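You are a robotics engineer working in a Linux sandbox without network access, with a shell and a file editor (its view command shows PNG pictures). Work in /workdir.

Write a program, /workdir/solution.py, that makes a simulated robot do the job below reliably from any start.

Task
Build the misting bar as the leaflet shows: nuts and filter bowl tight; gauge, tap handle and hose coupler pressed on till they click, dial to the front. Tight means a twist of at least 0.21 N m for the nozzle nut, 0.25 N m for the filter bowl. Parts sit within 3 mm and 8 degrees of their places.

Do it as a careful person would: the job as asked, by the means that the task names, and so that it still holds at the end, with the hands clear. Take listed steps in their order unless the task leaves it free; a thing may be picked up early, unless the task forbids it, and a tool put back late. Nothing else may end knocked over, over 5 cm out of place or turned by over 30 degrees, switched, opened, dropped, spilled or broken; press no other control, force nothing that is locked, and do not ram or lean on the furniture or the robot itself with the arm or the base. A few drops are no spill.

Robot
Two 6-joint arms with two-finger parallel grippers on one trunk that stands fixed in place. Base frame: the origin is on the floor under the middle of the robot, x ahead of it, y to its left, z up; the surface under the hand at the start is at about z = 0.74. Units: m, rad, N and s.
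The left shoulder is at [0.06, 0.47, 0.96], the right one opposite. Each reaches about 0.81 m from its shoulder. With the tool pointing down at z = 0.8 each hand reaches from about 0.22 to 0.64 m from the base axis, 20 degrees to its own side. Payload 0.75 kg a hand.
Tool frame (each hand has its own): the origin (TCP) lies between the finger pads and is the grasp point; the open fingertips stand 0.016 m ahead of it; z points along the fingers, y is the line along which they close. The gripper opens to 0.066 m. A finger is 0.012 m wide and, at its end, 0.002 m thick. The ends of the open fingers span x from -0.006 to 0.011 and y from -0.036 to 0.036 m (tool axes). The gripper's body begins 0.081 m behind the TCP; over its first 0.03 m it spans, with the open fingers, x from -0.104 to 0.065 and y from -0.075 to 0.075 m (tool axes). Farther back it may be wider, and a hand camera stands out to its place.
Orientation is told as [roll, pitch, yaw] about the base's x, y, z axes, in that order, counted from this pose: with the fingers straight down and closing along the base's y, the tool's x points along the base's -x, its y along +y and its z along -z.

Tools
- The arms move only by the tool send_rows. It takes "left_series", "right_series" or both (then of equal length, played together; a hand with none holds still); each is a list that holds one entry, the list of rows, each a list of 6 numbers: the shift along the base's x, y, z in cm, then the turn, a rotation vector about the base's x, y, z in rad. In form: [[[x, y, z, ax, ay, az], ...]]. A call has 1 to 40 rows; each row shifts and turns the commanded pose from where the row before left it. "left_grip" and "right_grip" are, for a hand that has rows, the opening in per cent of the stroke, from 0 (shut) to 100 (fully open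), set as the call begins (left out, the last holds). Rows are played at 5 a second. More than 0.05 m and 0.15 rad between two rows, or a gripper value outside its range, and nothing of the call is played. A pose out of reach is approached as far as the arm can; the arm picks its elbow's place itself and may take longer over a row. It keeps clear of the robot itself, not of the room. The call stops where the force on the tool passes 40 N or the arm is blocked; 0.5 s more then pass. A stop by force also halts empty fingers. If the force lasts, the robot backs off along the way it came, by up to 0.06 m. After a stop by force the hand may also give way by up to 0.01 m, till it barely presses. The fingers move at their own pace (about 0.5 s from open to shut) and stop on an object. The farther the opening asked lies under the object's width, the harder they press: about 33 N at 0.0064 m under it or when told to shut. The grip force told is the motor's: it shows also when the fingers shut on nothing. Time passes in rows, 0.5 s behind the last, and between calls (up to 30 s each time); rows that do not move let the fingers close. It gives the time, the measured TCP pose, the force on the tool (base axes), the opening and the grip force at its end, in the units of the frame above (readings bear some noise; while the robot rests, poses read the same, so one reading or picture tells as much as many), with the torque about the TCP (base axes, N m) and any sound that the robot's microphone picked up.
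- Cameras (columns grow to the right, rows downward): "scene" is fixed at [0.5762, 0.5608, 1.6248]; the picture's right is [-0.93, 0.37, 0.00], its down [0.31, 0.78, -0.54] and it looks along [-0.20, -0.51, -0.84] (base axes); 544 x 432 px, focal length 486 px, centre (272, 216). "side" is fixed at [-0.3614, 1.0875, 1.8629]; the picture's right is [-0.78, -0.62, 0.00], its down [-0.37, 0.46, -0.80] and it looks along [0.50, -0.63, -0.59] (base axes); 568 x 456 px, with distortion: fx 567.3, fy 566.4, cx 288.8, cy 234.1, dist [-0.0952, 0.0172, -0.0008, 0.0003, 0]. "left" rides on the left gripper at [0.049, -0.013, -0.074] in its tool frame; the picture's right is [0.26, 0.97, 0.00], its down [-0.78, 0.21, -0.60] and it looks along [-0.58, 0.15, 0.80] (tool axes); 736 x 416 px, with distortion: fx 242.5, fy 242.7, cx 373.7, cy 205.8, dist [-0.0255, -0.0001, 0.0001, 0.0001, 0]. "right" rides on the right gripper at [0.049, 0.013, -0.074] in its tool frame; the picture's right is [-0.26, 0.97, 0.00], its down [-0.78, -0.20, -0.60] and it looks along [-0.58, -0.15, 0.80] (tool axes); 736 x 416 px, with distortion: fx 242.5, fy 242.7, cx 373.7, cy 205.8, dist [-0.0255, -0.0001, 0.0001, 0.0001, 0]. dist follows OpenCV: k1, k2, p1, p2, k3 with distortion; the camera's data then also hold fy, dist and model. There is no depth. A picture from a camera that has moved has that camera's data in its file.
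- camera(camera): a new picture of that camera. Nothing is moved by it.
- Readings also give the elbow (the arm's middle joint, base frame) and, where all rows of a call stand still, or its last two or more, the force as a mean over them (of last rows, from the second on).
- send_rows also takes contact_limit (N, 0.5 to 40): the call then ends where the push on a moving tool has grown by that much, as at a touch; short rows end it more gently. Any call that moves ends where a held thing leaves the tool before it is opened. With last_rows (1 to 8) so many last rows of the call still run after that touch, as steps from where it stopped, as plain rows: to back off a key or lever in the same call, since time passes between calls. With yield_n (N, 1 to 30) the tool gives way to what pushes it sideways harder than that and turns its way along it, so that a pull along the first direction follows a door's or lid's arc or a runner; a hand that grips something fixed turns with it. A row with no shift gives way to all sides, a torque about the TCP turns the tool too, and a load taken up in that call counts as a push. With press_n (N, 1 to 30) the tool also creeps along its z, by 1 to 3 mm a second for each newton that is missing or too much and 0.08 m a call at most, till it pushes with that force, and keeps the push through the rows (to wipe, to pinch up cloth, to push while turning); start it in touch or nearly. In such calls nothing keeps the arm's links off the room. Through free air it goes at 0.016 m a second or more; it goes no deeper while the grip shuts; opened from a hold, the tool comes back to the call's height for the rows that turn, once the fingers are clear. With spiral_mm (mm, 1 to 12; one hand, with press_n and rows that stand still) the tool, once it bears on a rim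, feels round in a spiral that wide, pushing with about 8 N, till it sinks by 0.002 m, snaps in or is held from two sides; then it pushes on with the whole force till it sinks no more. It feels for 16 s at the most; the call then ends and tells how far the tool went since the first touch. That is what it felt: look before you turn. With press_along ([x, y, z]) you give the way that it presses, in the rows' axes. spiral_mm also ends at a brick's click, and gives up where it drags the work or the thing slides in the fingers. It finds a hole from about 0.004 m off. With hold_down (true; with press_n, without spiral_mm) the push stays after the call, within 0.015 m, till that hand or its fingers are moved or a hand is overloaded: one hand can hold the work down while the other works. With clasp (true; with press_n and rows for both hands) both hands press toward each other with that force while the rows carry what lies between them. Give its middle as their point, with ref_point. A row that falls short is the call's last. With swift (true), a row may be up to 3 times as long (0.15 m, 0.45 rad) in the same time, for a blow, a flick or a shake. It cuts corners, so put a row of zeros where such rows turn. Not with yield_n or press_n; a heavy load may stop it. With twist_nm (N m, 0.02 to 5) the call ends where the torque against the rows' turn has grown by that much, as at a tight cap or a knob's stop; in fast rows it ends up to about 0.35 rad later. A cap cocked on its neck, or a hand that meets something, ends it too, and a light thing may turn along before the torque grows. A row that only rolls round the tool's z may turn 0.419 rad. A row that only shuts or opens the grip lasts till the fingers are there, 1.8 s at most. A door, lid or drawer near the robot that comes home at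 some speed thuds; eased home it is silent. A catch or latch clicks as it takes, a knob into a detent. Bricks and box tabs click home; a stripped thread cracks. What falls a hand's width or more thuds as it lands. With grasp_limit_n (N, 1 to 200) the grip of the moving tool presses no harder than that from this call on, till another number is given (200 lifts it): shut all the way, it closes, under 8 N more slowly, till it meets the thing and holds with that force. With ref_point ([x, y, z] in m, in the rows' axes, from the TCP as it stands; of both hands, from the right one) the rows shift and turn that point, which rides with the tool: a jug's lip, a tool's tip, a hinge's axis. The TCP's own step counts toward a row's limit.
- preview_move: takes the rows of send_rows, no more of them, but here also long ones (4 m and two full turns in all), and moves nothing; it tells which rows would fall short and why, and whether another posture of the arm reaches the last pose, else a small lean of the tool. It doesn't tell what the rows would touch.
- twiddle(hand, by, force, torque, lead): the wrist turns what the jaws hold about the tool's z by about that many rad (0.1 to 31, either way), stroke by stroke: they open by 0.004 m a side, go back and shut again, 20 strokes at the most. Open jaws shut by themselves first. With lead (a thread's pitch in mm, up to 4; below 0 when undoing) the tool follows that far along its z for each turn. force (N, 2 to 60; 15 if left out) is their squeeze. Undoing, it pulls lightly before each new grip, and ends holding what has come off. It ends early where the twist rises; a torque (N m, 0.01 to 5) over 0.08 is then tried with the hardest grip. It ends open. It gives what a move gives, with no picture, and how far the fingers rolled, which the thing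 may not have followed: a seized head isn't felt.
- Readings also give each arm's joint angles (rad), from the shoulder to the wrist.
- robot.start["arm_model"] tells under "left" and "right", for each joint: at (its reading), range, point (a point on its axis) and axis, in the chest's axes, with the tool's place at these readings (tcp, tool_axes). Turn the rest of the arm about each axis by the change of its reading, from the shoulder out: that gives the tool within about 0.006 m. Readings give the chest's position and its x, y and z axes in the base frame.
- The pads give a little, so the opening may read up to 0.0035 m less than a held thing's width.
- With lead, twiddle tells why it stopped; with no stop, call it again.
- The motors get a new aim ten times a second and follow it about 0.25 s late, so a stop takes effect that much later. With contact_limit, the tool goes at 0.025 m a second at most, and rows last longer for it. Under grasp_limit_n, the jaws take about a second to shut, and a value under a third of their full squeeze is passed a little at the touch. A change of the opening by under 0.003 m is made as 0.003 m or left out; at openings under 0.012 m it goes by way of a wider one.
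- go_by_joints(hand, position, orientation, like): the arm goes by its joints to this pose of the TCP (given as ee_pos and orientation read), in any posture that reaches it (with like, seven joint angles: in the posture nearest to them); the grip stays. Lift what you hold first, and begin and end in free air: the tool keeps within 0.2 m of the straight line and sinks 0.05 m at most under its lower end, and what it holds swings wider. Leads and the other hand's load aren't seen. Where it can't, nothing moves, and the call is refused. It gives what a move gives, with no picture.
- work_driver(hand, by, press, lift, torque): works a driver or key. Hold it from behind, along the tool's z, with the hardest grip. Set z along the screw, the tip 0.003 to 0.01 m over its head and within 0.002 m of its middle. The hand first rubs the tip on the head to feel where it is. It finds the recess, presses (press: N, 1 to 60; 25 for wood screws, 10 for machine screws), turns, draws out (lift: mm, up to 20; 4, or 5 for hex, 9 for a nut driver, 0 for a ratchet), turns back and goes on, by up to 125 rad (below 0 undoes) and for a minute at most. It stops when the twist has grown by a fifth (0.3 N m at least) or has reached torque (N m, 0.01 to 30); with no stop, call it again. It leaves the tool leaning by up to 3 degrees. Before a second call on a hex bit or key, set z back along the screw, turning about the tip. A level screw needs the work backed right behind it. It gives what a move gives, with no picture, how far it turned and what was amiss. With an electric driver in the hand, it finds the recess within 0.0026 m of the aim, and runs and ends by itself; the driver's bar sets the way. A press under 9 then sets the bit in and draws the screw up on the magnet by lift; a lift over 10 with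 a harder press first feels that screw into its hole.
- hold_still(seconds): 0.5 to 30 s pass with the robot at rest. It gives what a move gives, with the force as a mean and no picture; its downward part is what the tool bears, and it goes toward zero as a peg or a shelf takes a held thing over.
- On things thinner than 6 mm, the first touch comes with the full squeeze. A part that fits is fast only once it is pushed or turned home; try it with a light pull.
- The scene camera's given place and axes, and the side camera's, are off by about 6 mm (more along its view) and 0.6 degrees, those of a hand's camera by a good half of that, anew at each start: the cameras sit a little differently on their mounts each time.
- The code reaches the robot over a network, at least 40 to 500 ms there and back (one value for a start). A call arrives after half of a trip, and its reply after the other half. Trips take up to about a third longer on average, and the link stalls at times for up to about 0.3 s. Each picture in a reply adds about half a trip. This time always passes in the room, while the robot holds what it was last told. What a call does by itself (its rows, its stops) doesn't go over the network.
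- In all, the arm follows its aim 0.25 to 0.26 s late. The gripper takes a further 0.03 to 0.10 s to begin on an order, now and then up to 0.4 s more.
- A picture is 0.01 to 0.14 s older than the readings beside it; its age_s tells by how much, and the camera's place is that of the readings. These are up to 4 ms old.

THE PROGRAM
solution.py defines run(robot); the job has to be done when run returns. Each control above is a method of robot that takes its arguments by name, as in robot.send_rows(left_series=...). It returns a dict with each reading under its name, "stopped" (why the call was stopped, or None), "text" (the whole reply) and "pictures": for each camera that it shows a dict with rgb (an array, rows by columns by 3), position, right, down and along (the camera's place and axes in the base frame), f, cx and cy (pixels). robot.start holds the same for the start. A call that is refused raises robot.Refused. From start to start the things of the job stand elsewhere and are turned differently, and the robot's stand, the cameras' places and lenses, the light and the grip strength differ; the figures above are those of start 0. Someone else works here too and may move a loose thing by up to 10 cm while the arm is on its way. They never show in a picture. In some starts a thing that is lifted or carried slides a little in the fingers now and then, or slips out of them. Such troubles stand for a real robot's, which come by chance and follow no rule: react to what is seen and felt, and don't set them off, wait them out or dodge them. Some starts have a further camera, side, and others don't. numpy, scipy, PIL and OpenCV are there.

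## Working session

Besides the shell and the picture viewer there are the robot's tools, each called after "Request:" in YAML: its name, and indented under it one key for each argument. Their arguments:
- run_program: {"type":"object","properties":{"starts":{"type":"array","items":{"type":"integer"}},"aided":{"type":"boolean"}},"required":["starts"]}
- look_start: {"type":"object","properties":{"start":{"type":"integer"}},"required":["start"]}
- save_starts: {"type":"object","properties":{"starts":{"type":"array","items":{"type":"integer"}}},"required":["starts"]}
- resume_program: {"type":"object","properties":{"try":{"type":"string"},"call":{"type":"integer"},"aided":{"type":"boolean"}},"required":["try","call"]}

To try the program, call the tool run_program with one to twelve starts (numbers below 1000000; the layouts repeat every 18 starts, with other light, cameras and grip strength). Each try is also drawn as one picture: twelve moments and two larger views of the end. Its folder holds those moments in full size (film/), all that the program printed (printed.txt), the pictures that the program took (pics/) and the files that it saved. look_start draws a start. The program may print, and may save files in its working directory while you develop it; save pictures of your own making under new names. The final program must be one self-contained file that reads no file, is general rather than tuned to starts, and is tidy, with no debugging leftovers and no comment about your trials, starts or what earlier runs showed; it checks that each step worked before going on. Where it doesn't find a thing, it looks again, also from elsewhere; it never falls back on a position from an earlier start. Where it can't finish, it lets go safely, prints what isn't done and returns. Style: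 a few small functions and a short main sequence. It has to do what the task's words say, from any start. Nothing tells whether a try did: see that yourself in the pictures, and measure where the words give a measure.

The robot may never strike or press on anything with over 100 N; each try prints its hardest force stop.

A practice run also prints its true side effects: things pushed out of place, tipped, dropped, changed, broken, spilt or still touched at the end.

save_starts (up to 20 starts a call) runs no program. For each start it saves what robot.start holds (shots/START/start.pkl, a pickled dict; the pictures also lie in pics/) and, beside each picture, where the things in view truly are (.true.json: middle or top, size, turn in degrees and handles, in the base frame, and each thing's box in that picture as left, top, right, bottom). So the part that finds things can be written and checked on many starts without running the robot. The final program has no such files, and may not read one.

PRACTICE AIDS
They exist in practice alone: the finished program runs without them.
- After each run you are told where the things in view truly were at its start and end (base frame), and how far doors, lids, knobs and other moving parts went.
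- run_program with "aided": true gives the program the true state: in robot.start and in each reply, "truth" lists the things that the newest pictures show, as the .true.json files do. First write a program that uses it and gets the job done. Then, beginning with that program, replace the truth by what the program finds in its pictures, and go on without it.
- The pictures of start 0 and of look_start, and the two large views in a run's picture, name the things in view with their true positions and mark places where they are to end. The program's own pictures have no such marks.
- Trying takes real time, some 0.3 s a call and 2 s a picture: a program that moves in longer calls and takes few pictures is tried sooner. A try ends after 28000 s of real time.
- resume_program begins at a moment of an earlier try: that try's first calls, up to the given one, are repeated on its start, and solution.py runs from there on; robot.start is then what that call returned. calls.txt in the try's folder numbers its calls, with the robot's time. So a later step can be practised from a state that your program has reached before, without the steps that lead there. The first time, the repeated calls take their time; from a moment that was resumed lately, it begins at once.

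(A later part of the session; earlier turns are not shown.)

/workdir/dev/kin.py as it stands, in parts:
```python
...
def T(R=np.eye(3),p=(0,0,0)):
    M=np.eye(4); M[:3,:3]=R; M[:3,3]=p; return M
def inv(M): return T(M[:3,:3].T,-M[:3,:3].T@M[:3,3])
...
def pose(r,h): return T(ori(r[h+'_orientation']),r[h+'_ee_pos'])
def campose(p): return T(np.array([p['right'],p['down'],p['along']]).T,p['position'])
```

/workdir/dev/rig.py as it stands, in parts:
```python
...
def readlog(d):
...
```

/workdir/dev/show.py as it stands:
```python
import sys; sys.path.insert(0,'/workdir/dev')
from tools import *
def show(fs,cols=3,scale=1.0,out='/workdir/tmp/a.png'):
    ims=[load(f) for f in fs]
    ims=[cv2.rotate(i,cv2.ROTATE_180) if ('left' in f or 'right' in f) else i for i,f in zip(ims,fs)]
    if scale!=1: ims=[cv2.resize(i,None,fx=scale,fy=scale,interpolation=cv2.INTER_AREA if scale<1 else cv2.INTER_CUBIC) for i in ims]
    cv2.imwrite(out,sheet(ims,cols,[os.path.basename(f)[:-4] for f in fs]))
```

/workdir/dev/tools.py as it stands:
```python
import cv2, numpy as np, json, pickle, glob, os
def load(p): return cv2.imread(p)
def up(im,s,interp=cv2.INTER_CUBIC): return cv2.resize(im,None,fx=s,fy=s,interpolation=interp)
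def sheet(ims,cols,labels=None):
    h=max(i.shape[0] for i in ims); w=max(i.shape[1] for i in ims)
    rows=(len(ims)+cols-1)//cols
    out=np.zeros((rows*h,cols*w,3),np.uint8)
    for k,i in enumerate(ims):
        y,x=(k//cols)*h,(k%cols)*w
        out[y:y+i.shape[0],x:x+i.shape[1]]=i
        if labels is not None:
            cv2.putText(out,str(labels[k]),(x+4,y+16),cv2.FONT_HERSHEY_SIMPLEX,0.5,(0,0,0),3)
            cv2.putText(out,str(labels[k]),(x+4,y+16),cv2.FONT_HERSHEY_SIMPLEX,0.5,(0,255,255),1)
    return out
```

View /workdir/tmp/a.png

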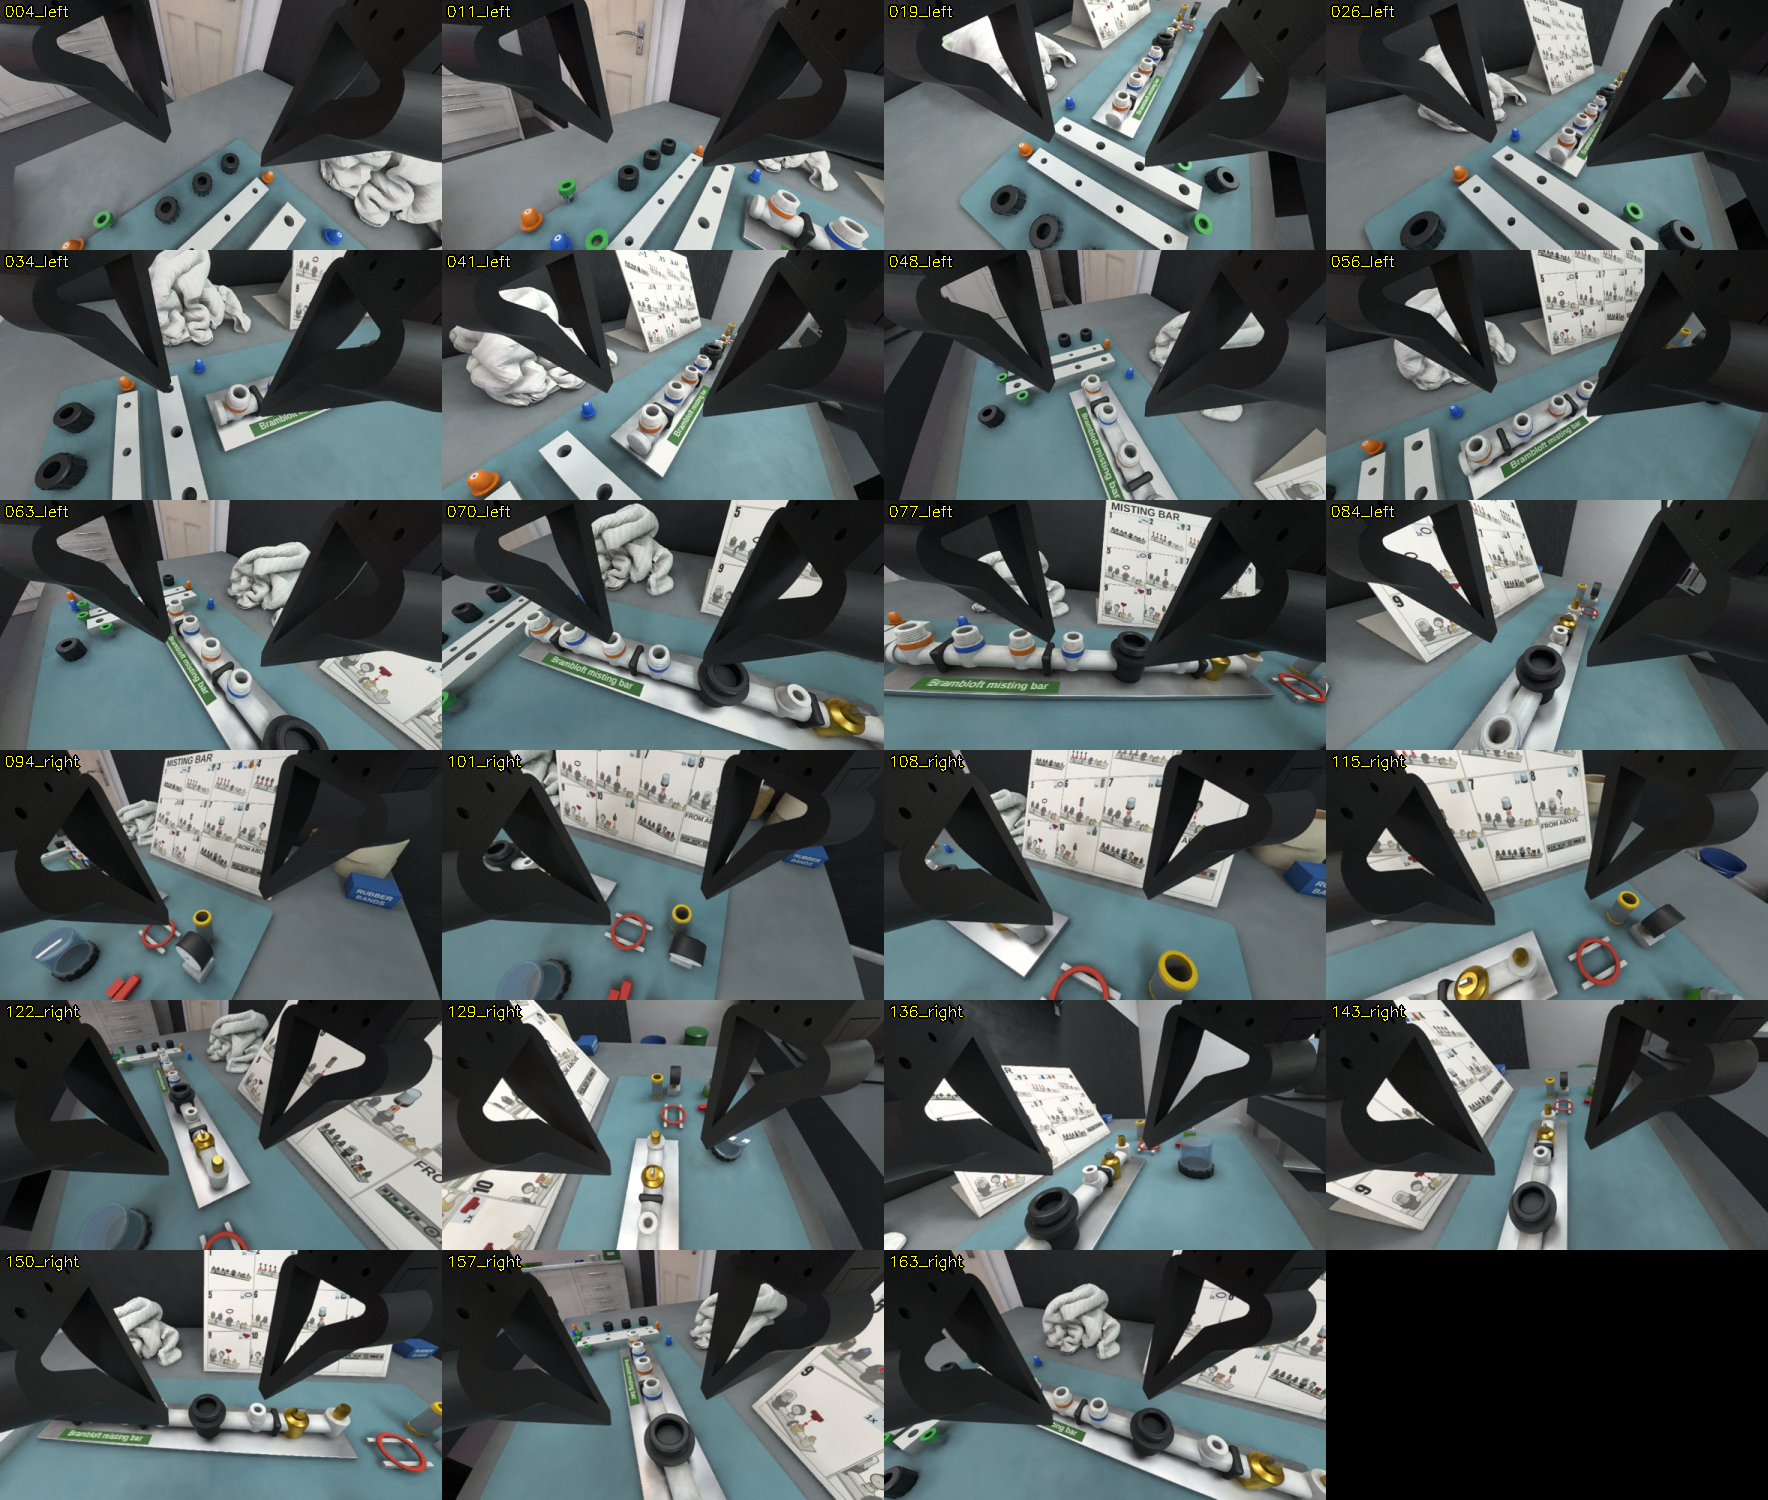

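```bash
cd /workdir; python3 -c "
import sys; sys.path.insert(0,'dev')
from show import *
d='runs/003_start4/pics/'
def crop(f,x0,y0,x1,y1,s): return up(cv2.rotate(load(d+f),cv2.ROTATE_180)[y0:y1,x0:x1],s)
a=crop('077_left.png',0,170,736,370,2.4)
b=crop('150_right.png',0,200,736,400,2.4)
c=crop('070_left.png',0,160,736,416,2.4)
cv2.imwrite('tmp/a.png',np.vstack([a,b,c]))
"
```

```text
(no output)
```

View /workdir/tmp/a.png

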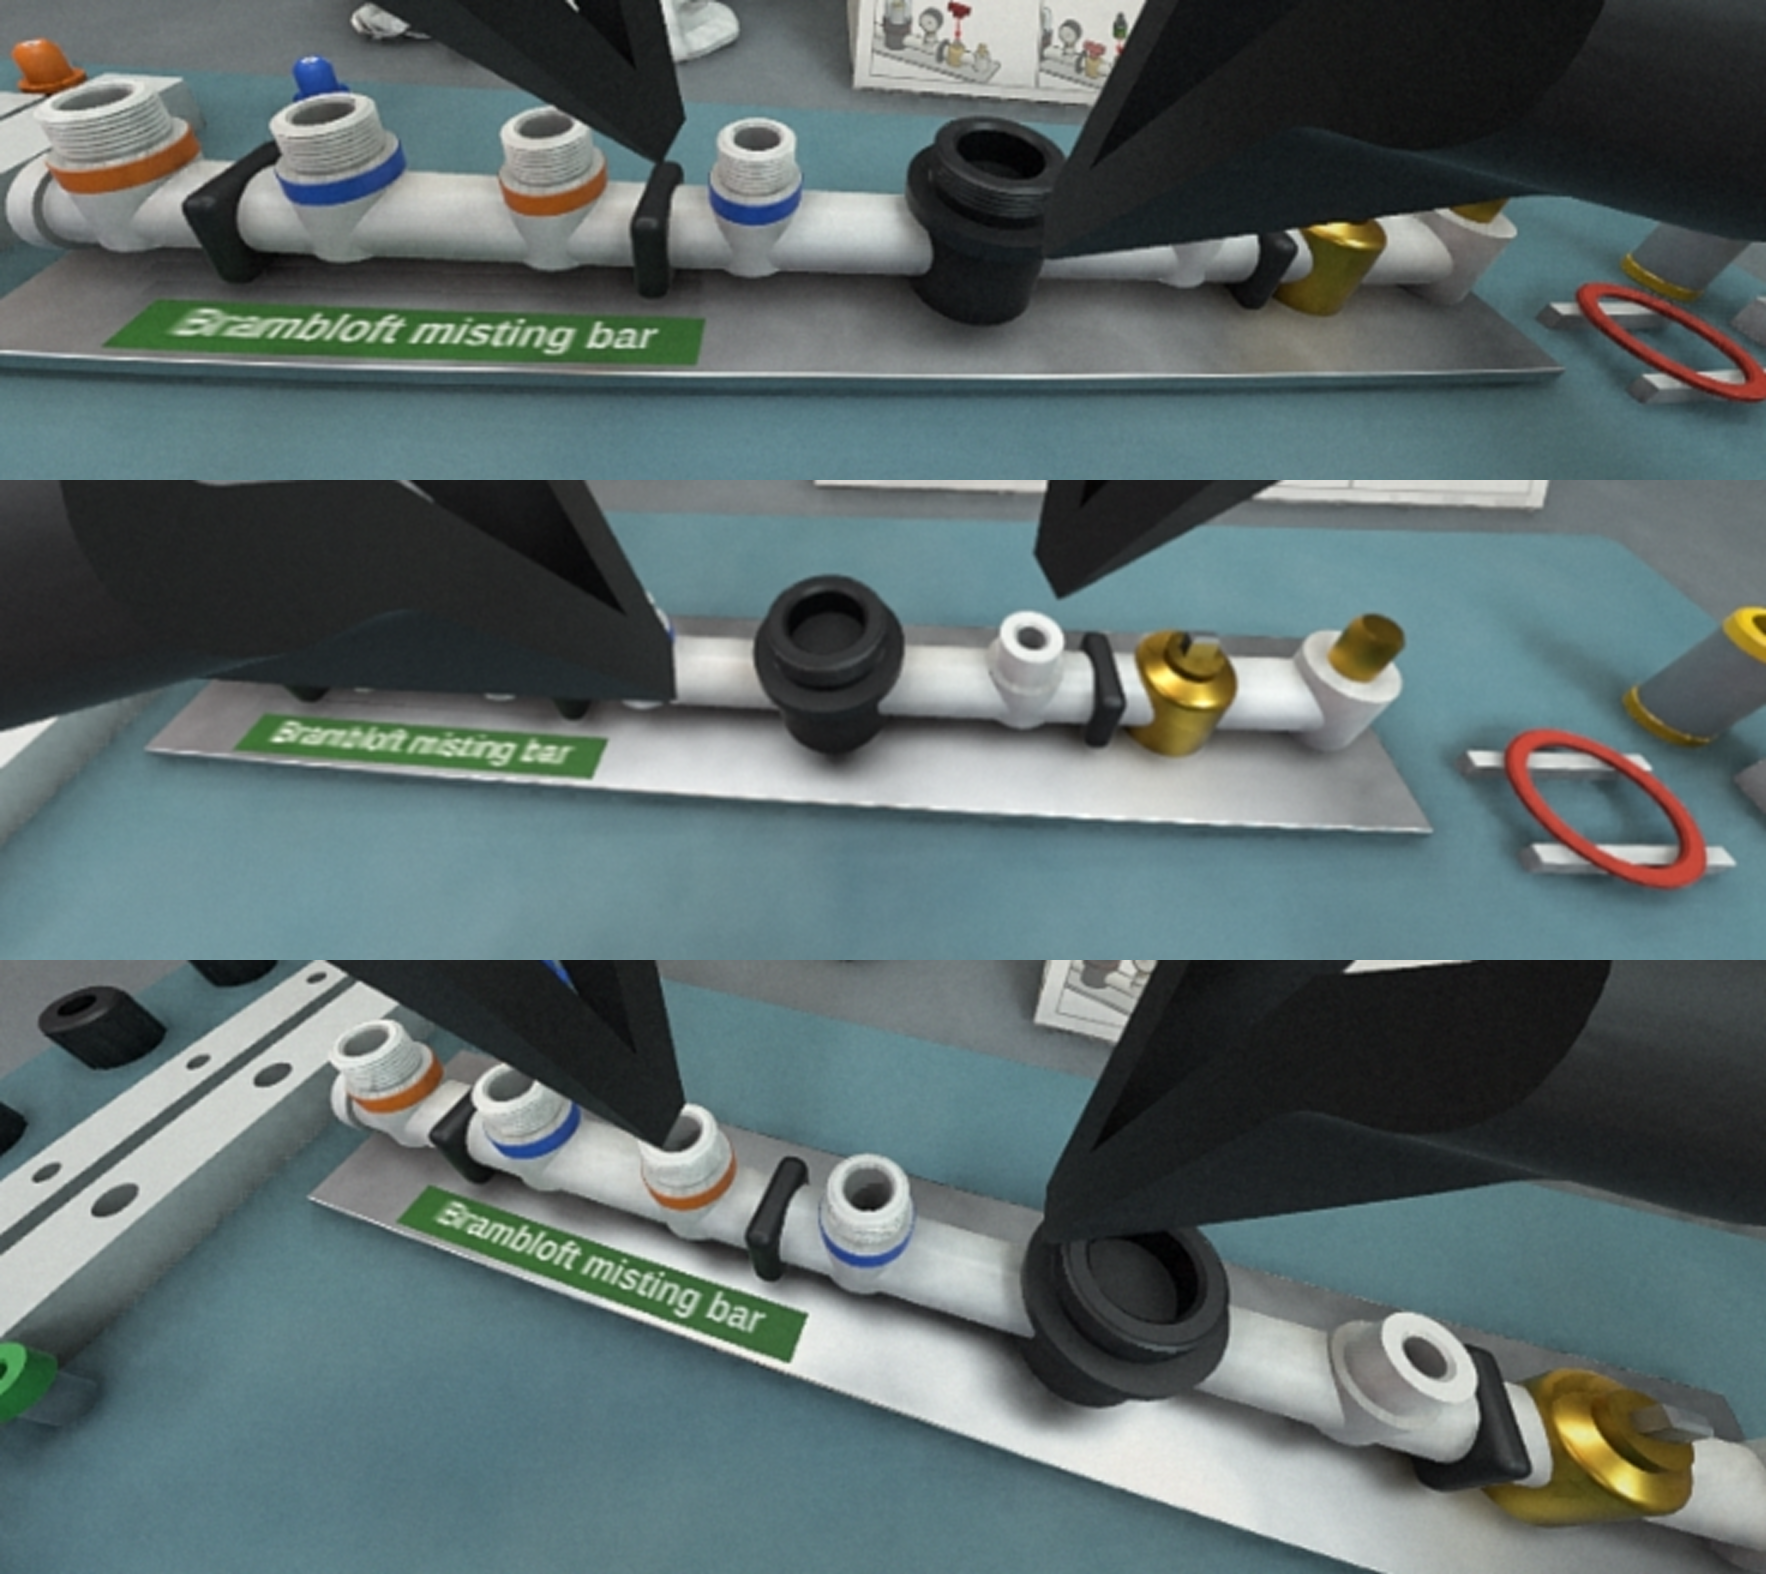

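```bash
cd /workdir; cat > dev/cam.py <<'E'
from rig import *
import cv2
def project(p,X):
    """X: points in camera frame."""
    x=X[...,0]/X[...,2]; y=X[...,1]/X[...,2]; r2=x*x+y*y
    k=p.get('dist',np.zeros(5))
    g=1+r2*(k[0]+r2*k[1])
    return np.stack([p['f']*(x*g+2*k[2]*x*y+k[3]*(r2+2*x*x))+p['cx'],p.get('fy',p['f'])*(y*g+k[2]*(r2+2*y*y)+2*k[3]*x*y)+p['cy']],-1)
def ap(M,X): return X@M[:3,:3].T+M[:3,3]
def bev(im,p,C,z,x0,x1,y0,y1,res):
    xs=np.arange(x1,x0,-res); ys=np.arange(y1,y0,-res)
    X=np.stack(np.broadcast_arrays(xs[:,None],ys[None,:],z),-1)
    Xc=ap(inv(C),X); uv=project(p,Xc).astype(np.float32); uv[(Xc[...,2]<0.3*np.linalg.norm(Xc,axis=-1))]=-1
    return cv2.remap(im,uv[...,0],uv[...,1],cv2.INTER_CUBIC)
def grid(im,x0,x1,y0,y1,res,step=0.05):
    for x in np.arange(np.ceil(x0/step),x1/step)*step:
        v=int(round((x1-x)/res)); cv2.line(im,(0,v),(im.shape[1],v),(0,255,255),1); cv2.putText(im,'%d'%round(x*1000),(2,v-2),0,0.4,(0,255,255))
    for y in np.arange(np.ceil(y0/step),y1/step)*step:
        u=int(round((y1-y)/res)); cv2.line(im,(u,0),(u,im.shape[0]),(0,255,255),1); cv2.putText(im,'%d'%round(y*1000),(u+2,12),0,0.4,(0,255,255))
    return im
E
python3 -c "
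import sys; sys.path.insert(0,'dev')
from cam import *
import pickle
out=[]
for i,m in [(3,(0.545,-0.03)),(10,(0.495,-0.03)),(12,(0.495,-0.08))]:
    p=pickle.load(open(f'shots/{i}/start.pkl','rb'))['pictures']['scene']
    C=inv(T(p=(m[0],m[1],0.748)))@campose(p)
    a=(-0.3,0.3,-0.6,0.55,0.001)
    out.append(grid(bev(p['rgb'][...,::-1],p,C,0.0,*a),*a))
cv2.imwrite('tmp/a.png',np.vstack(out))
"
```

```text
(no output)
```

View /workdir/tmp/a.png

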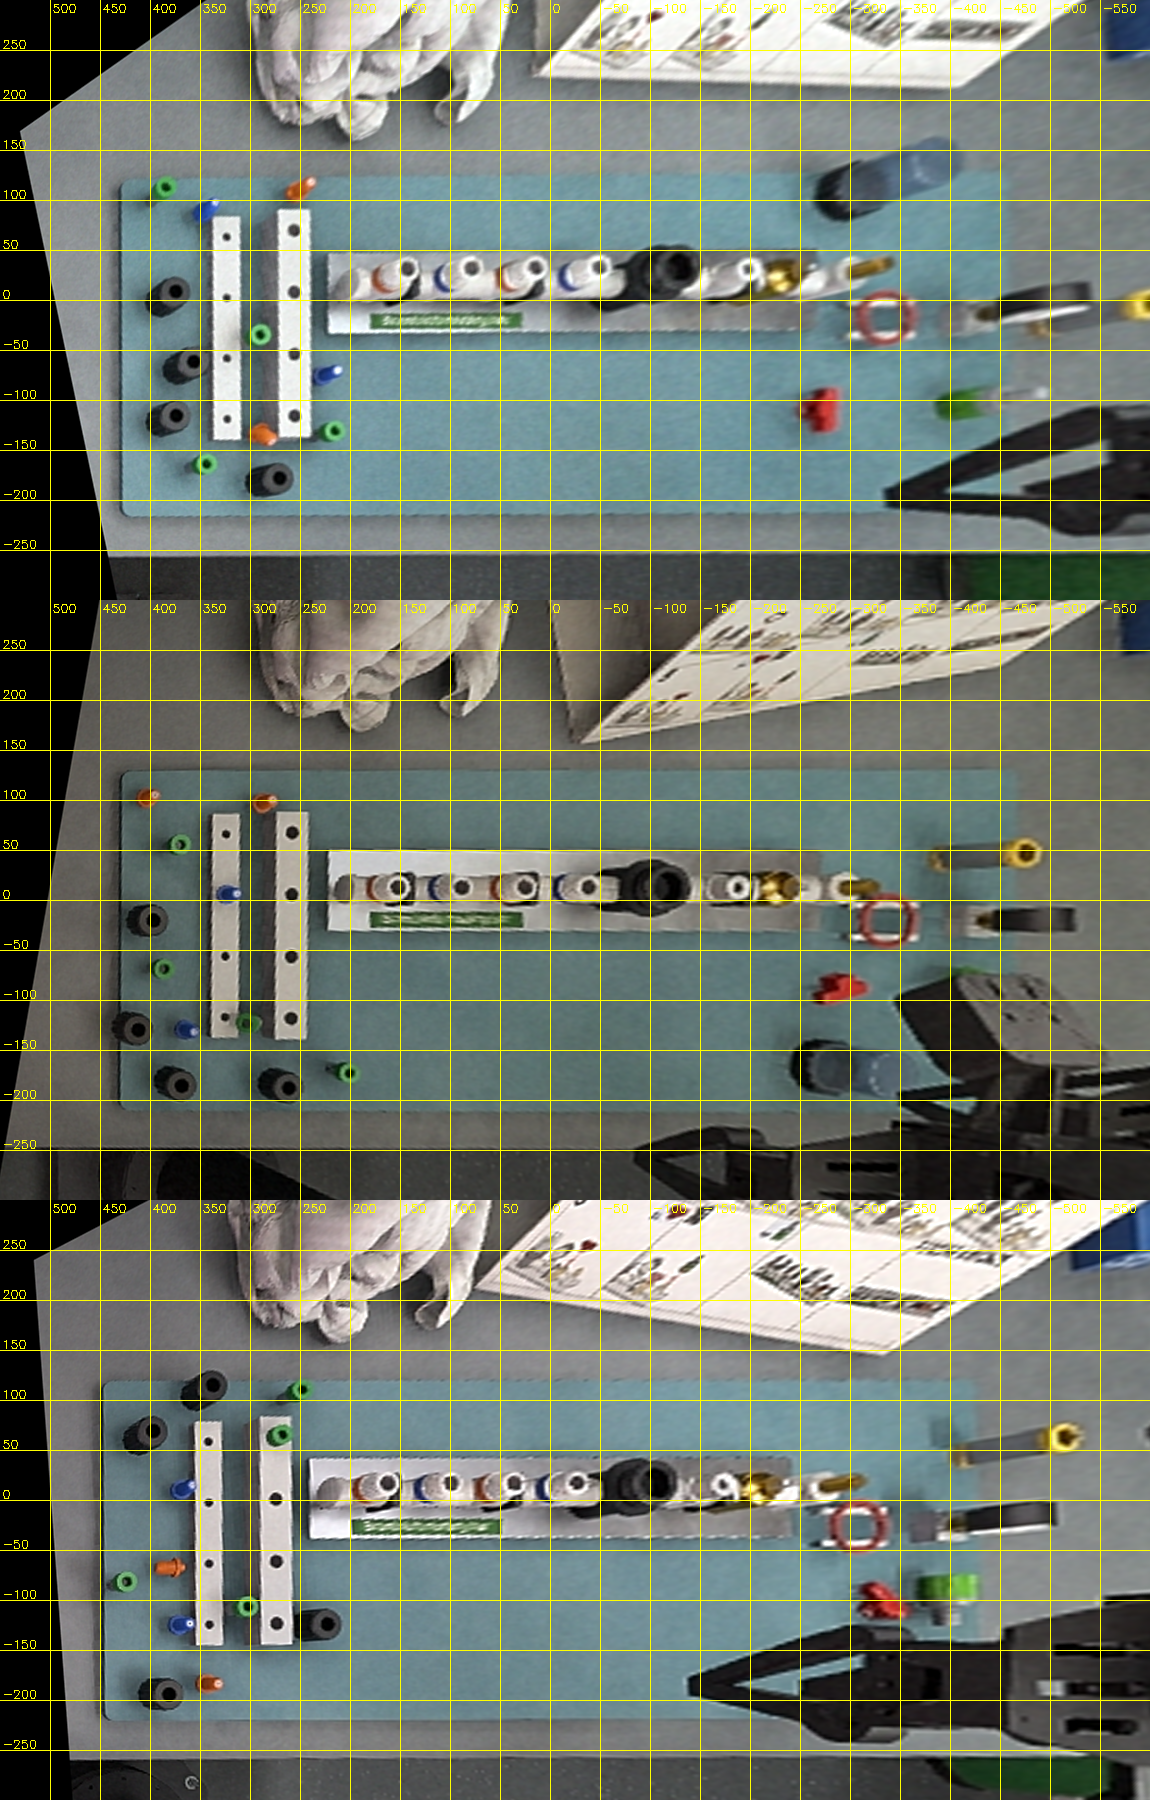

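```bash
cd /workdir; cat > dev/vis.py <<'E'
from cam import *
from dataclasses import dataclass
OPP=np.array([[.2,.2,.2],[.8,-.8,0],[.4,.4,-.8]],np.float32)
MAT=(95,135,142)
def unit(v): return v/np.maximum(np.linalg.norm(v,axis=-1,keepdims=True),1e-12)
class Shape:
    """Convex solids: boxes (half sizes) and cone frusta (lower radius, upper radius, half height)."""
    def __init__(s,solids):
        s.round=np.array([k[0] for k in solids],bool); s.pose=np.array([k[1] for k in solids])
        s.size=np.array([k[2] for k in solids],float); s.rgb=np.array([k[3] for k in solids],float)
        s.solids=solids
        s.radius=np.where(s.round,np.hypot(s.size[:,:2].max(1),s.size[:,2]),np.linalg.norm(s.size,axis=1))
    def at(s,M): return Shape([(a,M@b,c,d) for a,b,c,d in s.solids])
    def __add__(s,o): return Shape(s.solids+o.solids)
def box(c,size,rgb): return [(False,T(p=np.array(c)/1e3),np.array(size)/2e3,rgb)]
def cone(c,z0,z1,d0,d1,rgb,axis=None):
    R=np.eye(3) if axis is None else {'x':Ry(np.pi/2),'y':Rx(-np.pi/2)}[axis]
    p=np.array([*c,0][:3])+R[:,2]*(z0+z1)/2
    return [(True,T(R,p/1e3),np.array([d0,d1,abs(z1-z0)])/2e3,rgb)]
def cast(S,o,D):
    """Nearest solid, distance and normal along unit rays D from o."""
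    v=S.pose[:,:3,3]-o; dist=np.linalg.norm(v,axis=1)
    lim=np.where(dist>S.radius,np.sqrt(np.maximum(dist**2-S.radius**2,0)),-np.inf)
    i,j=np.nonzero(D@v.T>=lim)
    R=S.pose[:,:3,:3]; p=np.einsum('jab,ja->jb',R,-v)[j]; d=np.einsum('kab,ka->kb',R[j],D[i])
    d=np.where(np.abs(d)<1e-9,1e-9,d); z=S.size[j]; rnd=S.round[j]
    ta=(-np.sign(d)*z-p)/d; tb=(np.sign(d)*z-p)/d
    face=np.where(rnd,2,ta.argmax(1)); k=np.arange(len(i)); t=ta[k,face]
    ok=t<tb.min(1)
    n=np.zeros_like(d); n[k,face]=-np.sign(d[k,face])
    s=(z[:,1]-z[:,0])/(2*z[:,2]); r=(z[:,0]+z[:,1])/2+s*p[:,2]
    A=d[:,0]**2+d[:,1]**2-(s*d[:,2])**2; B=p[:,0]*d[:,0]+p[:,1]*d[:,1]-s*d[:,2]*r; C=p[:,0]**2+p[:,1]**2-r*r
    cap=(A*t+2*B)*t+C<=0; disc=B*B-A*C
    tw=(-B-np.sqrt(np.maximum(disc,0)))/A
    wall=rnd&~cap&(disc>0)&(tw>=t)&(tw<=tb[:,2])
    t=np.where(wall,tw,t); ok=np.where(rnd,cap|wall,ok)&(t>0)
    w=(p+t[:,None]*d)[wall]; n[wall]=unit(np.c_[unit(w[:,:2]),-s[wall]])
    k=k[ok][np.argsort(-t[ok])]
    who=np.full(len(D),-1); far=np.full(len(D),9.); N=np.zeros((len(D),3))
    who[i[k]]=j[k]; far[i[k]]=t[k]; N[i[k]]=np.einsum('kab,kb->ka',R[j[k]],n[k])
    return who,far,N
def shade(S,who,N): return S.rgb[who]*(0.75+0.25*N[:,2:])
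class View:
    def __init__(s,p,rgb,C):
        s.p=p; s.C=C; s.h,s.w=rgb.shape[:2]
        f=cv2.GaussianBlur(rgb.astype(np.float32),(0,0),0.7)
        r,g,b=f.transpose(2,0,1); teal=(g>1.12*r)&(b>1.1*r)&(np.abs(b-g)<0.22*g)&(g>45)&(g<2*r)
        s.gain=np.array(MAT)/np.median(f[teal],0) if teal.sum()>2000 else np.ones(3)
        s.rgb=f*s.gain.astype(np.float32); s.raw=rgb; s.opp=s.rgb@OPP.T
        s.free=np.ones((s.h,s.w),np.uint8)
    def px(s,X,C=None):
        Y=ap(inv(s.C if C is None else C),X)
        uv=project(s.p,np.concatenate([Y[...,:2],np.maximum(Y[...,2:],1e-3)],-1))
        return np.where(Y[...,2:]>0.4*np.linalg.norm(Y,axis=-1,keepdims=True),uv,-999.)
    def rays(s,uv):
        p=s.p; xy=(uv-[p['cx'],p['cy']])/[p['f'],p.get('fy',p['f'])]; g=xy.copy()
        for _ in range(6):
            g=g+xy-(project(p,np.c_[g,np.ones(len(g))])-[p['cx'],p['cy']])/[p['f'],p.get('fy',p['f'])]
        return unit(np.c_[g,np.ones(len(g))])@s.C[:3,:3].T
    def sample(s,im,uv):
        u=uv.reshape(-1,2).astype(np.float32); n=len(u); u=np.pad(u,((0,-n%1024),(0,0))).reshape(-1,1024,2)
        out=cv2.remap(im,u[...,0],u[...,1],cv2.INTER_LINEAR)
        return out.reshape(-1,*im.shape[2:])[:n].reshape(*uv.shape[:-1],*im.shape[2:])
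def render(S,V,step=1,roi=None):
    x0,y0,x1,y1=roi or (0,0,V.w,V.h)
    g=np.stack(np.meshgrid(np.arange(x0,x1,step),np.arange(y0,y1,step)),-1); uv=g.reshape(-1,2).astype(float)
    out=[]
    for k in range(0,len(uv),30000):
        who,far,N=cast(S,V.C[:3,3],V.rays(uv[k:k+30000])); out.append(np.where(who[:,None]>=0,shade(S,who,N),0))
    return np.concatenate(out).reshape(*g.shape[:2],3)
def local(S,j,U):
    z=S.size[j]; r=(z[:,0]+z[:,1])/2+(z[:,1]-z[:,0])/2*U[:,2]
    P=U*np.where(S.round[j,None],np.c_[r,r,z[:,2]],z)
    return np.einsum('kab,kb->ka',S.pose[j,:3,:3],P)+S.pose[j,:3,3]
def outline(S,o,gap):
    """Unit coordinates of points on the solids' edges and limbs, and of their next neighbours."""
    J,U,W=[],[],[]
    for j,(rnd,M,z,_) in enumerate(S.solids):
        e=(o-M[:3,3])@M[:3,:3]; parts=[]
        step=gap*max(np.linalg.norm(e)-0.5*S.radius[j],0.1)
        line=lambda half:(lambda n:(np.arange(n)+.5)*2/n-1)(max(1,int(2*half/step)))
        if rnd:
            for side in((1,) if z[2]<2e-4 else (-1,1)):
                a=line(max(np.pi*z[max(side,0)],4*step))*np.pi
                parts.append([np.c_[np.cos(b),np.sin(b),0*a+side] for b in(a,a+1e-3)])
            c=((z[0]+z[1])/2+(z[1]-z[0])/(2*z[2])*e[2])/np.hypot(e[0],e[1])
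            if abs(c)<1 and z[2]>step/4:
                t=line(z[2])
                for a in np.arctan2(e[1],e[0])+np.arccos(c)*np.array([-1,1]):
                    parts.append([np.c_[0*t+np.cos(a),0*t+np.sin(a),b] for b in(t,t+1e-3)])
        else:
            for k in range(2 if z[2]<2e-4 else 3):
                t=line(z[k]); m,n=(k+1)%3,(k+2)%3
                for a in(-1,1):
                    for b in(-1,1):
                        if (a*e[m]>z[m] or b*e[n]>z[n]) and not(z[2]<2e-4 and (b,a)[k]<0):
                            parts.append([np.roll(np.c_[c,0*t+a,0*t+b],k,1) for c in(t,t+1e-3)])
        for u,w in parts: J.append(np.full(len(u),j)); U.append(u); W.append(w)
    return np.concatenate(J),np.concatenate(U),np.concatenate(W)
def edges(S,V,others=None,gap=0.025):
    """Visible edge points of S, their picture normals and the colour step expected across them."""
    o=V.C[:3,3]; j,U,W=outline(S,o,gap); X=local(S,j,U); uv=V.px(X)
    ok=V.sample(V.free,uv)>0; j,U,W,X,uv=j[ok],U[ok],W[ok],X[ok],uv[ok]
    n=unit(V.px(local(S,j,W))-uv)[:,::-1]*[1,-1]
    A=S if others is None else S+others
    who,far,N=cast(A,o,V.rays(np.r_[uv-0.8*n,uv+0.8*n]))
    col=(shade(A,who,N)@OPP.T).reshape(2,-1,3); who=who.reshape(2,-1); far=far.reshape(2,-1)-np.linalg.norm(X-o,axis=1)
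    step=col[1]-col[0]
    ok=((who==j)&(np.abs(far)<0.008)).any(0)&((far>-0.002)|(who==j)).all(0)&(who>=0).all(0)&(np.linalg.norm(step,axis=1)>14)
    return dict(j=j[ok],U=U[ok],X=X[ok],n=n[ok],step=step[ok])
def search(V,uv,n,step,span):
    """Offset along n of the colour step most like the expected one, and a weight for it."""
    t=np.arange(-span-2,span+3); P=uv[:,None]+t[:,None]*n[:,None]; tan=n[:,None,::-1]*[1,-1]
    prof=sum(V.sample(V.opp,P+k*tan) for k in(-1,0,1))/3; free=V.sample(V.free,P)>0
    g=prof[:,2:]-prof[:,:-2]; along=np.einsum('ktc,kc->kt',g,unit(step)); size=np.linalg.norm(g,axis=2)
    s=np.maximum(along,0)**2/(size+1e-6)*(free[:,2:]&free[:,:-2])
    peak=(size[:,1:-1]>=size[:,2:])&(size[:,1:-1]>=size[:,:-2])
    want=0.5*np.linalg.norm(step,axis=1)[:,None]
    good=np.minimum(s[:,1:-1]/want,1)*peak*(along[:,1:-1]>0.6*size[:,1:-1])
    b=(good*np.exp(-0.5*(t[2:-2]/span)**2)).argmax(1); k=np.arange(len(b))
    l,c,r=size[k,b],size[k,b+1],size[k,b+2]
    w=np.where((good[k,b]>0.2)&(c>4),np.minimum(c/15,1),0)
    return t[b+2]+np.clip(0.5*(l-r)/np.minimum(l-2*c+r,-1e-6),-.5,.5),w
def twist(x,c):
    """Shift x[:3] and turn x[3:] about the point c."""
    R=rv(x[3:]); return T(R,c+x[:3]-R@c)
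def slope(V,X,n,c):
    """Change of the points' picture offsets along n with a twist about c."""
    uv=V.px(X); g=np.stack([((V.px(X+1e-5*e)-uv)*n).sum(1)/1e-5 for e in np.eye(3)],1)
    return np.c_[g,np.cross(X-c,g)]
def localise(S,V,spans=(12,8,5,3,3),sig=(0.01,0.05),others=None):
    C0=V.C.copy(); c=C0[:3,3]; prior=np.diag(np.repeat(1/np.array(sig)**2,3))
    for it,span in enumerate(spans):
        if it in(0,2,4): E=edges(S,V,others)
        if len(E['X'])<10: return None
        uv=V.px(E['X']); d,w=search(V,uv,E['n'],E['step'],span)
        J=-slope(V,E['X'],E['n'],c); x=np.zeros(6)
        x0=np.r_[V.C[:3,3]-c,lg(V.C[:3,:3]@C0[:3,:3].T)]
        for sc in(span/2,span/3,span/4,span/5):
            r=d-J@x; k=w/(1+(r/sc)**2)**2/(2*sc)**2
            H=J.T@(J*k[:,None])+prior; x=np.linalg.solve(H,J.T@(k*d)-prior@x0)
        V.C=twist(x,c)@V.C
    r=d-J@x; good=(w>0)&(np.abs(r)<1.0)
    E.update(d=d,w=w,hit=uv+d[:,None]*E['n'],good=good,r=r,H=H)
    return E
def overlay(V,E,s=2,roi=None):
    im=cv2.resize(V.raw[...,::-1],None,fx=s,fy=s,interpolation=cv2.INTER_CUBIC)
    for e in(E if isinstance(E,list) else [E]):
        uv=V.px(e['X']); good=e.get('good',np.ones(len(uv),bool))
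        for p,g in zip(uv,good): cv2.circle(im,tuple(np.round(((p+.5)*s-.5)*8).astype(int)),8,(0,255,0) if g else (0,0,255),-1,cv2.LINE_AA,3)
    if roi: im=im[int(roi[1]*s):int(roi[3]*s),int(roi[0]*s):int(roi[2]*s)]
    return cv2.rotate(im,cv2.ROTATE_180) if V.w==736 else im
def coarse(S,V,cands):
    """The candidate camera pose under which the model's colours best match the picture."""
    g=np.stack(np.meshgrid(np.arange(-40,V.w+40,5.),np.arange(-40,V.h+40,5.)),-1).reshape(-1,2)
    D=V.rays(g); who,far,N=cast(S,V.C[:3,3],D); X=V.C[:3,3]+far[:,None]*D
    rng=np.random.default_rng(0); keep=np.concatenate([rng.permutation(np.nonzero(m)[0])[:n] for m,n in((who==0,200),(who==1,400),(who>1,600))])
    X=X[keep]; col=shade(S,who[keep],N[keep])@OPP.T; im=cv2.GaussianBlur(V.opp,(0,0),1.5)
    sc=[]
    for C in cands:
        uv=V.px(X,C); f=V.sample(V.free,uv)>0
        e=(((V.sample(im,uv)-col)/[22,12,12])**2).sum(1)
        sc.append(((np.exp(-e/2)-0.4)*f).sum())
    return cands[int(np.argmax(sc))],max(sc)/len(X)
E
cat > dev/geo.py <<'E'
from vis import *
TABLE=(118,122,122); WHITE=(215,215,213); STEEL=(170,168,172); LABEL=(45,110,42); ORANGE=(215,100,35); BLUE=(35,75,195)
BLACK=(42,42,45); BRASS=(165,130,35); HOLE=(70,70,70); RED=(200,50,45); GREEN=(60,160,70); YELLOW=(200,170,40)
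G=dict(mx0=-220,mx1=120,my0=-435,my1=445,mt=8,tx0=-260,pt=4,px=80,py=480,lx=-27,ly=125,lw=15,ll=150,
 pz=24,pd=25,py0=-210,py1=225,o0=195,od=60,obd=28,obz0=38,obz1=44,otd=22,otz=60,ohd=13,osz=46,
 fy=-50,fbd=40,fsd=54,fsz0=36,fsz1=48,ftd=42,ftz=62,fhd=28,
 gy=-120,gbd=26,gbz=42,gtd=20,gtz=56,ghd=9,ty=-165,tbd=32,tbz=42,ttd=20,ttz=48,sx=6,sy=9,sz=60,
 cy=-215,cbd=28,cbz=44,ctd=16,ctz=64,c0=165,c1=45,c2=-140,cw=38,ct=8,cz=42,
 r1y=285,r1w=30,r1l=220,r1z=22,r1h=13,r2y=342,r2w=28,r2l=220,r2z=10,r2h=9,rx=-35,
 ry=-300,rrx=-30,rrg=36,rrw=7,rrl=62,rrz=9,bx=-30,by=-385,bw=30,bz=16)
def bench(G):
    g=type('g',(),G)
    s=box((g.tx0+350,0,-g.mt-10),(700,1400,20),TABLE)
    s+=box(((g.mx0+g.mx1)/2,(g.my0+g.my1)/2,-g.mt/2),(g.mx1-g.mx0,g.my1-g.my0,g.mt),MAT)
    s+=box((0,0,g.pt/2),(g.px,g.py,g.pt),STEEL)+box((g.lx,g.ly,g.pt+.1),(g.lw,g.ll,.2),LABEL)
    s+=cone((0,0,g.pz),g.py0,g.py1,g.pd,g.pd,WHITE,'y')
    for k in range(4):
        c=(0,g.o0-k*g.od)
        s+=cone(c,g.pz,g.osz,g.obd-.6,g.obd-.6,WHITE)+cone(c,g.obz0,g.obz1,g.obd,g.obd,(ORANGE,BLUE)[k%2])+cone(c,g.osz,g.otz,g.otd,g.otd,WHITE)+cone(c,g.otz,g.otz+.1,g.ohd,g.ohd,HOLE)
    c=(0,g.fy); s+=cone(c,g.pt+4,g.fsz0,g.fbd,g.fbd,BLACK)+cone(c,g.fsz0,g.fsz1,g.fsd,g.fsd,BLACK)+cone(c,g.fsz1,g.ftz,g.ftd,g.ftd,BLACK)+cone(c,g.ftz,g.ftz+.1,g.fhd,g.fhd,(10,10,10))
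    c=(0,g.gy); s+=cone(c,g.pz,g.gbz,g.gbd,g.gbd,WHITE)+cone(c,g.gbz,g.gtz,g.gtd,g.gtd,WHITE)+cone(c,g.gtz,g.gtz+.1,g.ghd,g.ghd,HOLE)
    c=(0,g.ty); s+=cone(c,g.pt+4,g.tbz,g.tbd,g.tbd,BRASS)+cone(c,g.tbz,g.ttz,g.tbd,g.ttd,BRASS)+box((0,g.ty,(g.ttz+g.sz)/2),(g.sx,g.sy,g.sz-g.ttz),(130,130,125))
    c=(0,g.cy); s+=cone(c,g.pt+6,g.cbz,g.cbd,g.cbd,WHITE)+cone(c,g.cbz,g.ctz,g.ctd,g.ctd,BRASS)
    for y in(g.c0,g.c1,g.c2): s+=box((0,y,(g.pt+g.cz)/2),(g.cw,g.ct,g.cz-g.pt),BLACK)
    for y,w,l,z,h in((g.r1y,g.r1w,g.r1l,g.r1z,g.r1h),(g.r2y,g.r2w,g.r2l,g.r2z,g.r2h)):
        s+=box((g.rx,y,z/2),(l,w,z),WHITE)
        for k in range(4): s+=cone((g.rx-90+60*k,y),z,z+.1,h,h,HOLE)
    for k in(-1,1): s+=box((g.rrx+k*g.rrg/2,g.ry,g.rrz/2),(g.rrw,g.rrl,g.rrz),WHITE)
    s+=box((g.bx,g.by,g.bz/2),(g.bw,g.bw,g.bz),WHITE)
    return Shape(s)
E
cat > dev/data.py <<'E'
from geo import *
def benchpose(log):
    m=[t for t in log[0][2]['truth'] if t['name']=='misting manifold'][0]
    return T(Rz(np.radians(m['yaw']+90)),(m['centre'][0],m['centre'][1],0.748))
def roughmask(h):
    m=np.ones((416,736),np.uint8)
    poly=[[(0,0),(190,0),(310,270),(305,300),(150,290),(0,305)],[(736,0),(460,0),(415,225),(445,260),(590,180),(736,150)]]
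    for P in poly:
        P=np.array(P)
        if h=='left': P[:,0]=725-P[:,0]
        cv2.fillPoly(m,[P],0)
    return m[::-1,::-1].copy()
def views(d):
    log=readlog(d); B=benchpose(log); out=[]; last=log[0][2]
    for n,kw,r in log[1:]:
        if 'clock' in r: last=r
        for h,p in r['pictures'].items():
            V=View(p,cv2.imread(p['file'])[...,::-1],inv(B)@campose(p)); V.hand=h; V.read=V.C.copy(); V.r=last; V.B=B; V.name=p['file']
            if h in SIDE: V.free=roughmask(h)
            out.append(V)
    return out
E
cat > tmp/t1.py <<'E'
import sys; sys.path.insert(0,'/workdir/dev')
from data import *
from tools import sheet
import itertools,time
S=bench(G); Vs=views('runs/003_start4'); ims=[]
for V in Vs[3::11]:
    t=time.time()
    g=np.radians(np.arange(-8,8.1,2))
    V.C,sc=coarse(S,V,[twist(np.r_[0,0,0,w],V.C[:3,3]+V.C[:3,2]*0.03) @V.C for w in itertools.product(g,g,g)])
    t1=time.time(); E=localise(S,V)
    print(V.name,round(sc,2),len(E['X']),E['good'].mean().round(2),(V.C-V.read)[:3,3]*1000,np.degrees(lg(V.C[:3,:3]@V.read[:3,:3].T)),t1-t,time.time()-t1)
    ims.append(overlay(V,E,1.3))
cv2.imwrite('tmp/a.png',sheet(ims,2))
E
python3 tmp/t1.py
```

```text
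runs/003_start4/pics/011_left.png 0.0 527 0.44 [ 1.2838 -6.9588  7.3276] [-0.3207  1.0075  3.0462] 0.14629793167114258 0.03187131881713867
runs/003_start4/pics/039_left.png 0.0 730 0.57 [-4.4595 -2.1217  0.1986] [-1.4486  0.2471  1.9393] 0.13811540603637695 0.036534786224365234
runs/003_start4/pics/065_left.png 0.11 702 0.2 [-4.8435 -1.8387  2.9649] [-6.6118 -0.9198  0.4153] 0.14806103706359863 0.03892803192138672
runs/003_start4/pics/094_right.png 0.04 160 0.48 [0.6951 2.6556 0.5727] [-2.18   -2.1609  4.2596] 0.13123631477355957 0.023887157440185547
runs/003_start4/pics/120_right.png 0.04 443 0.61 [-1.2006 -1.6446  3.9407] [-1.999  -2.5657  3.752 ] 0.1373903751373291 0.03120112419128418
runs/003_start4/pics/145_right.png 0.06 753 0.08 [-3.9248 -0.9806  0.5878] [-0.6629  0.3894 -3.0875] 0.14229154586791992 0.04071474075317383
```

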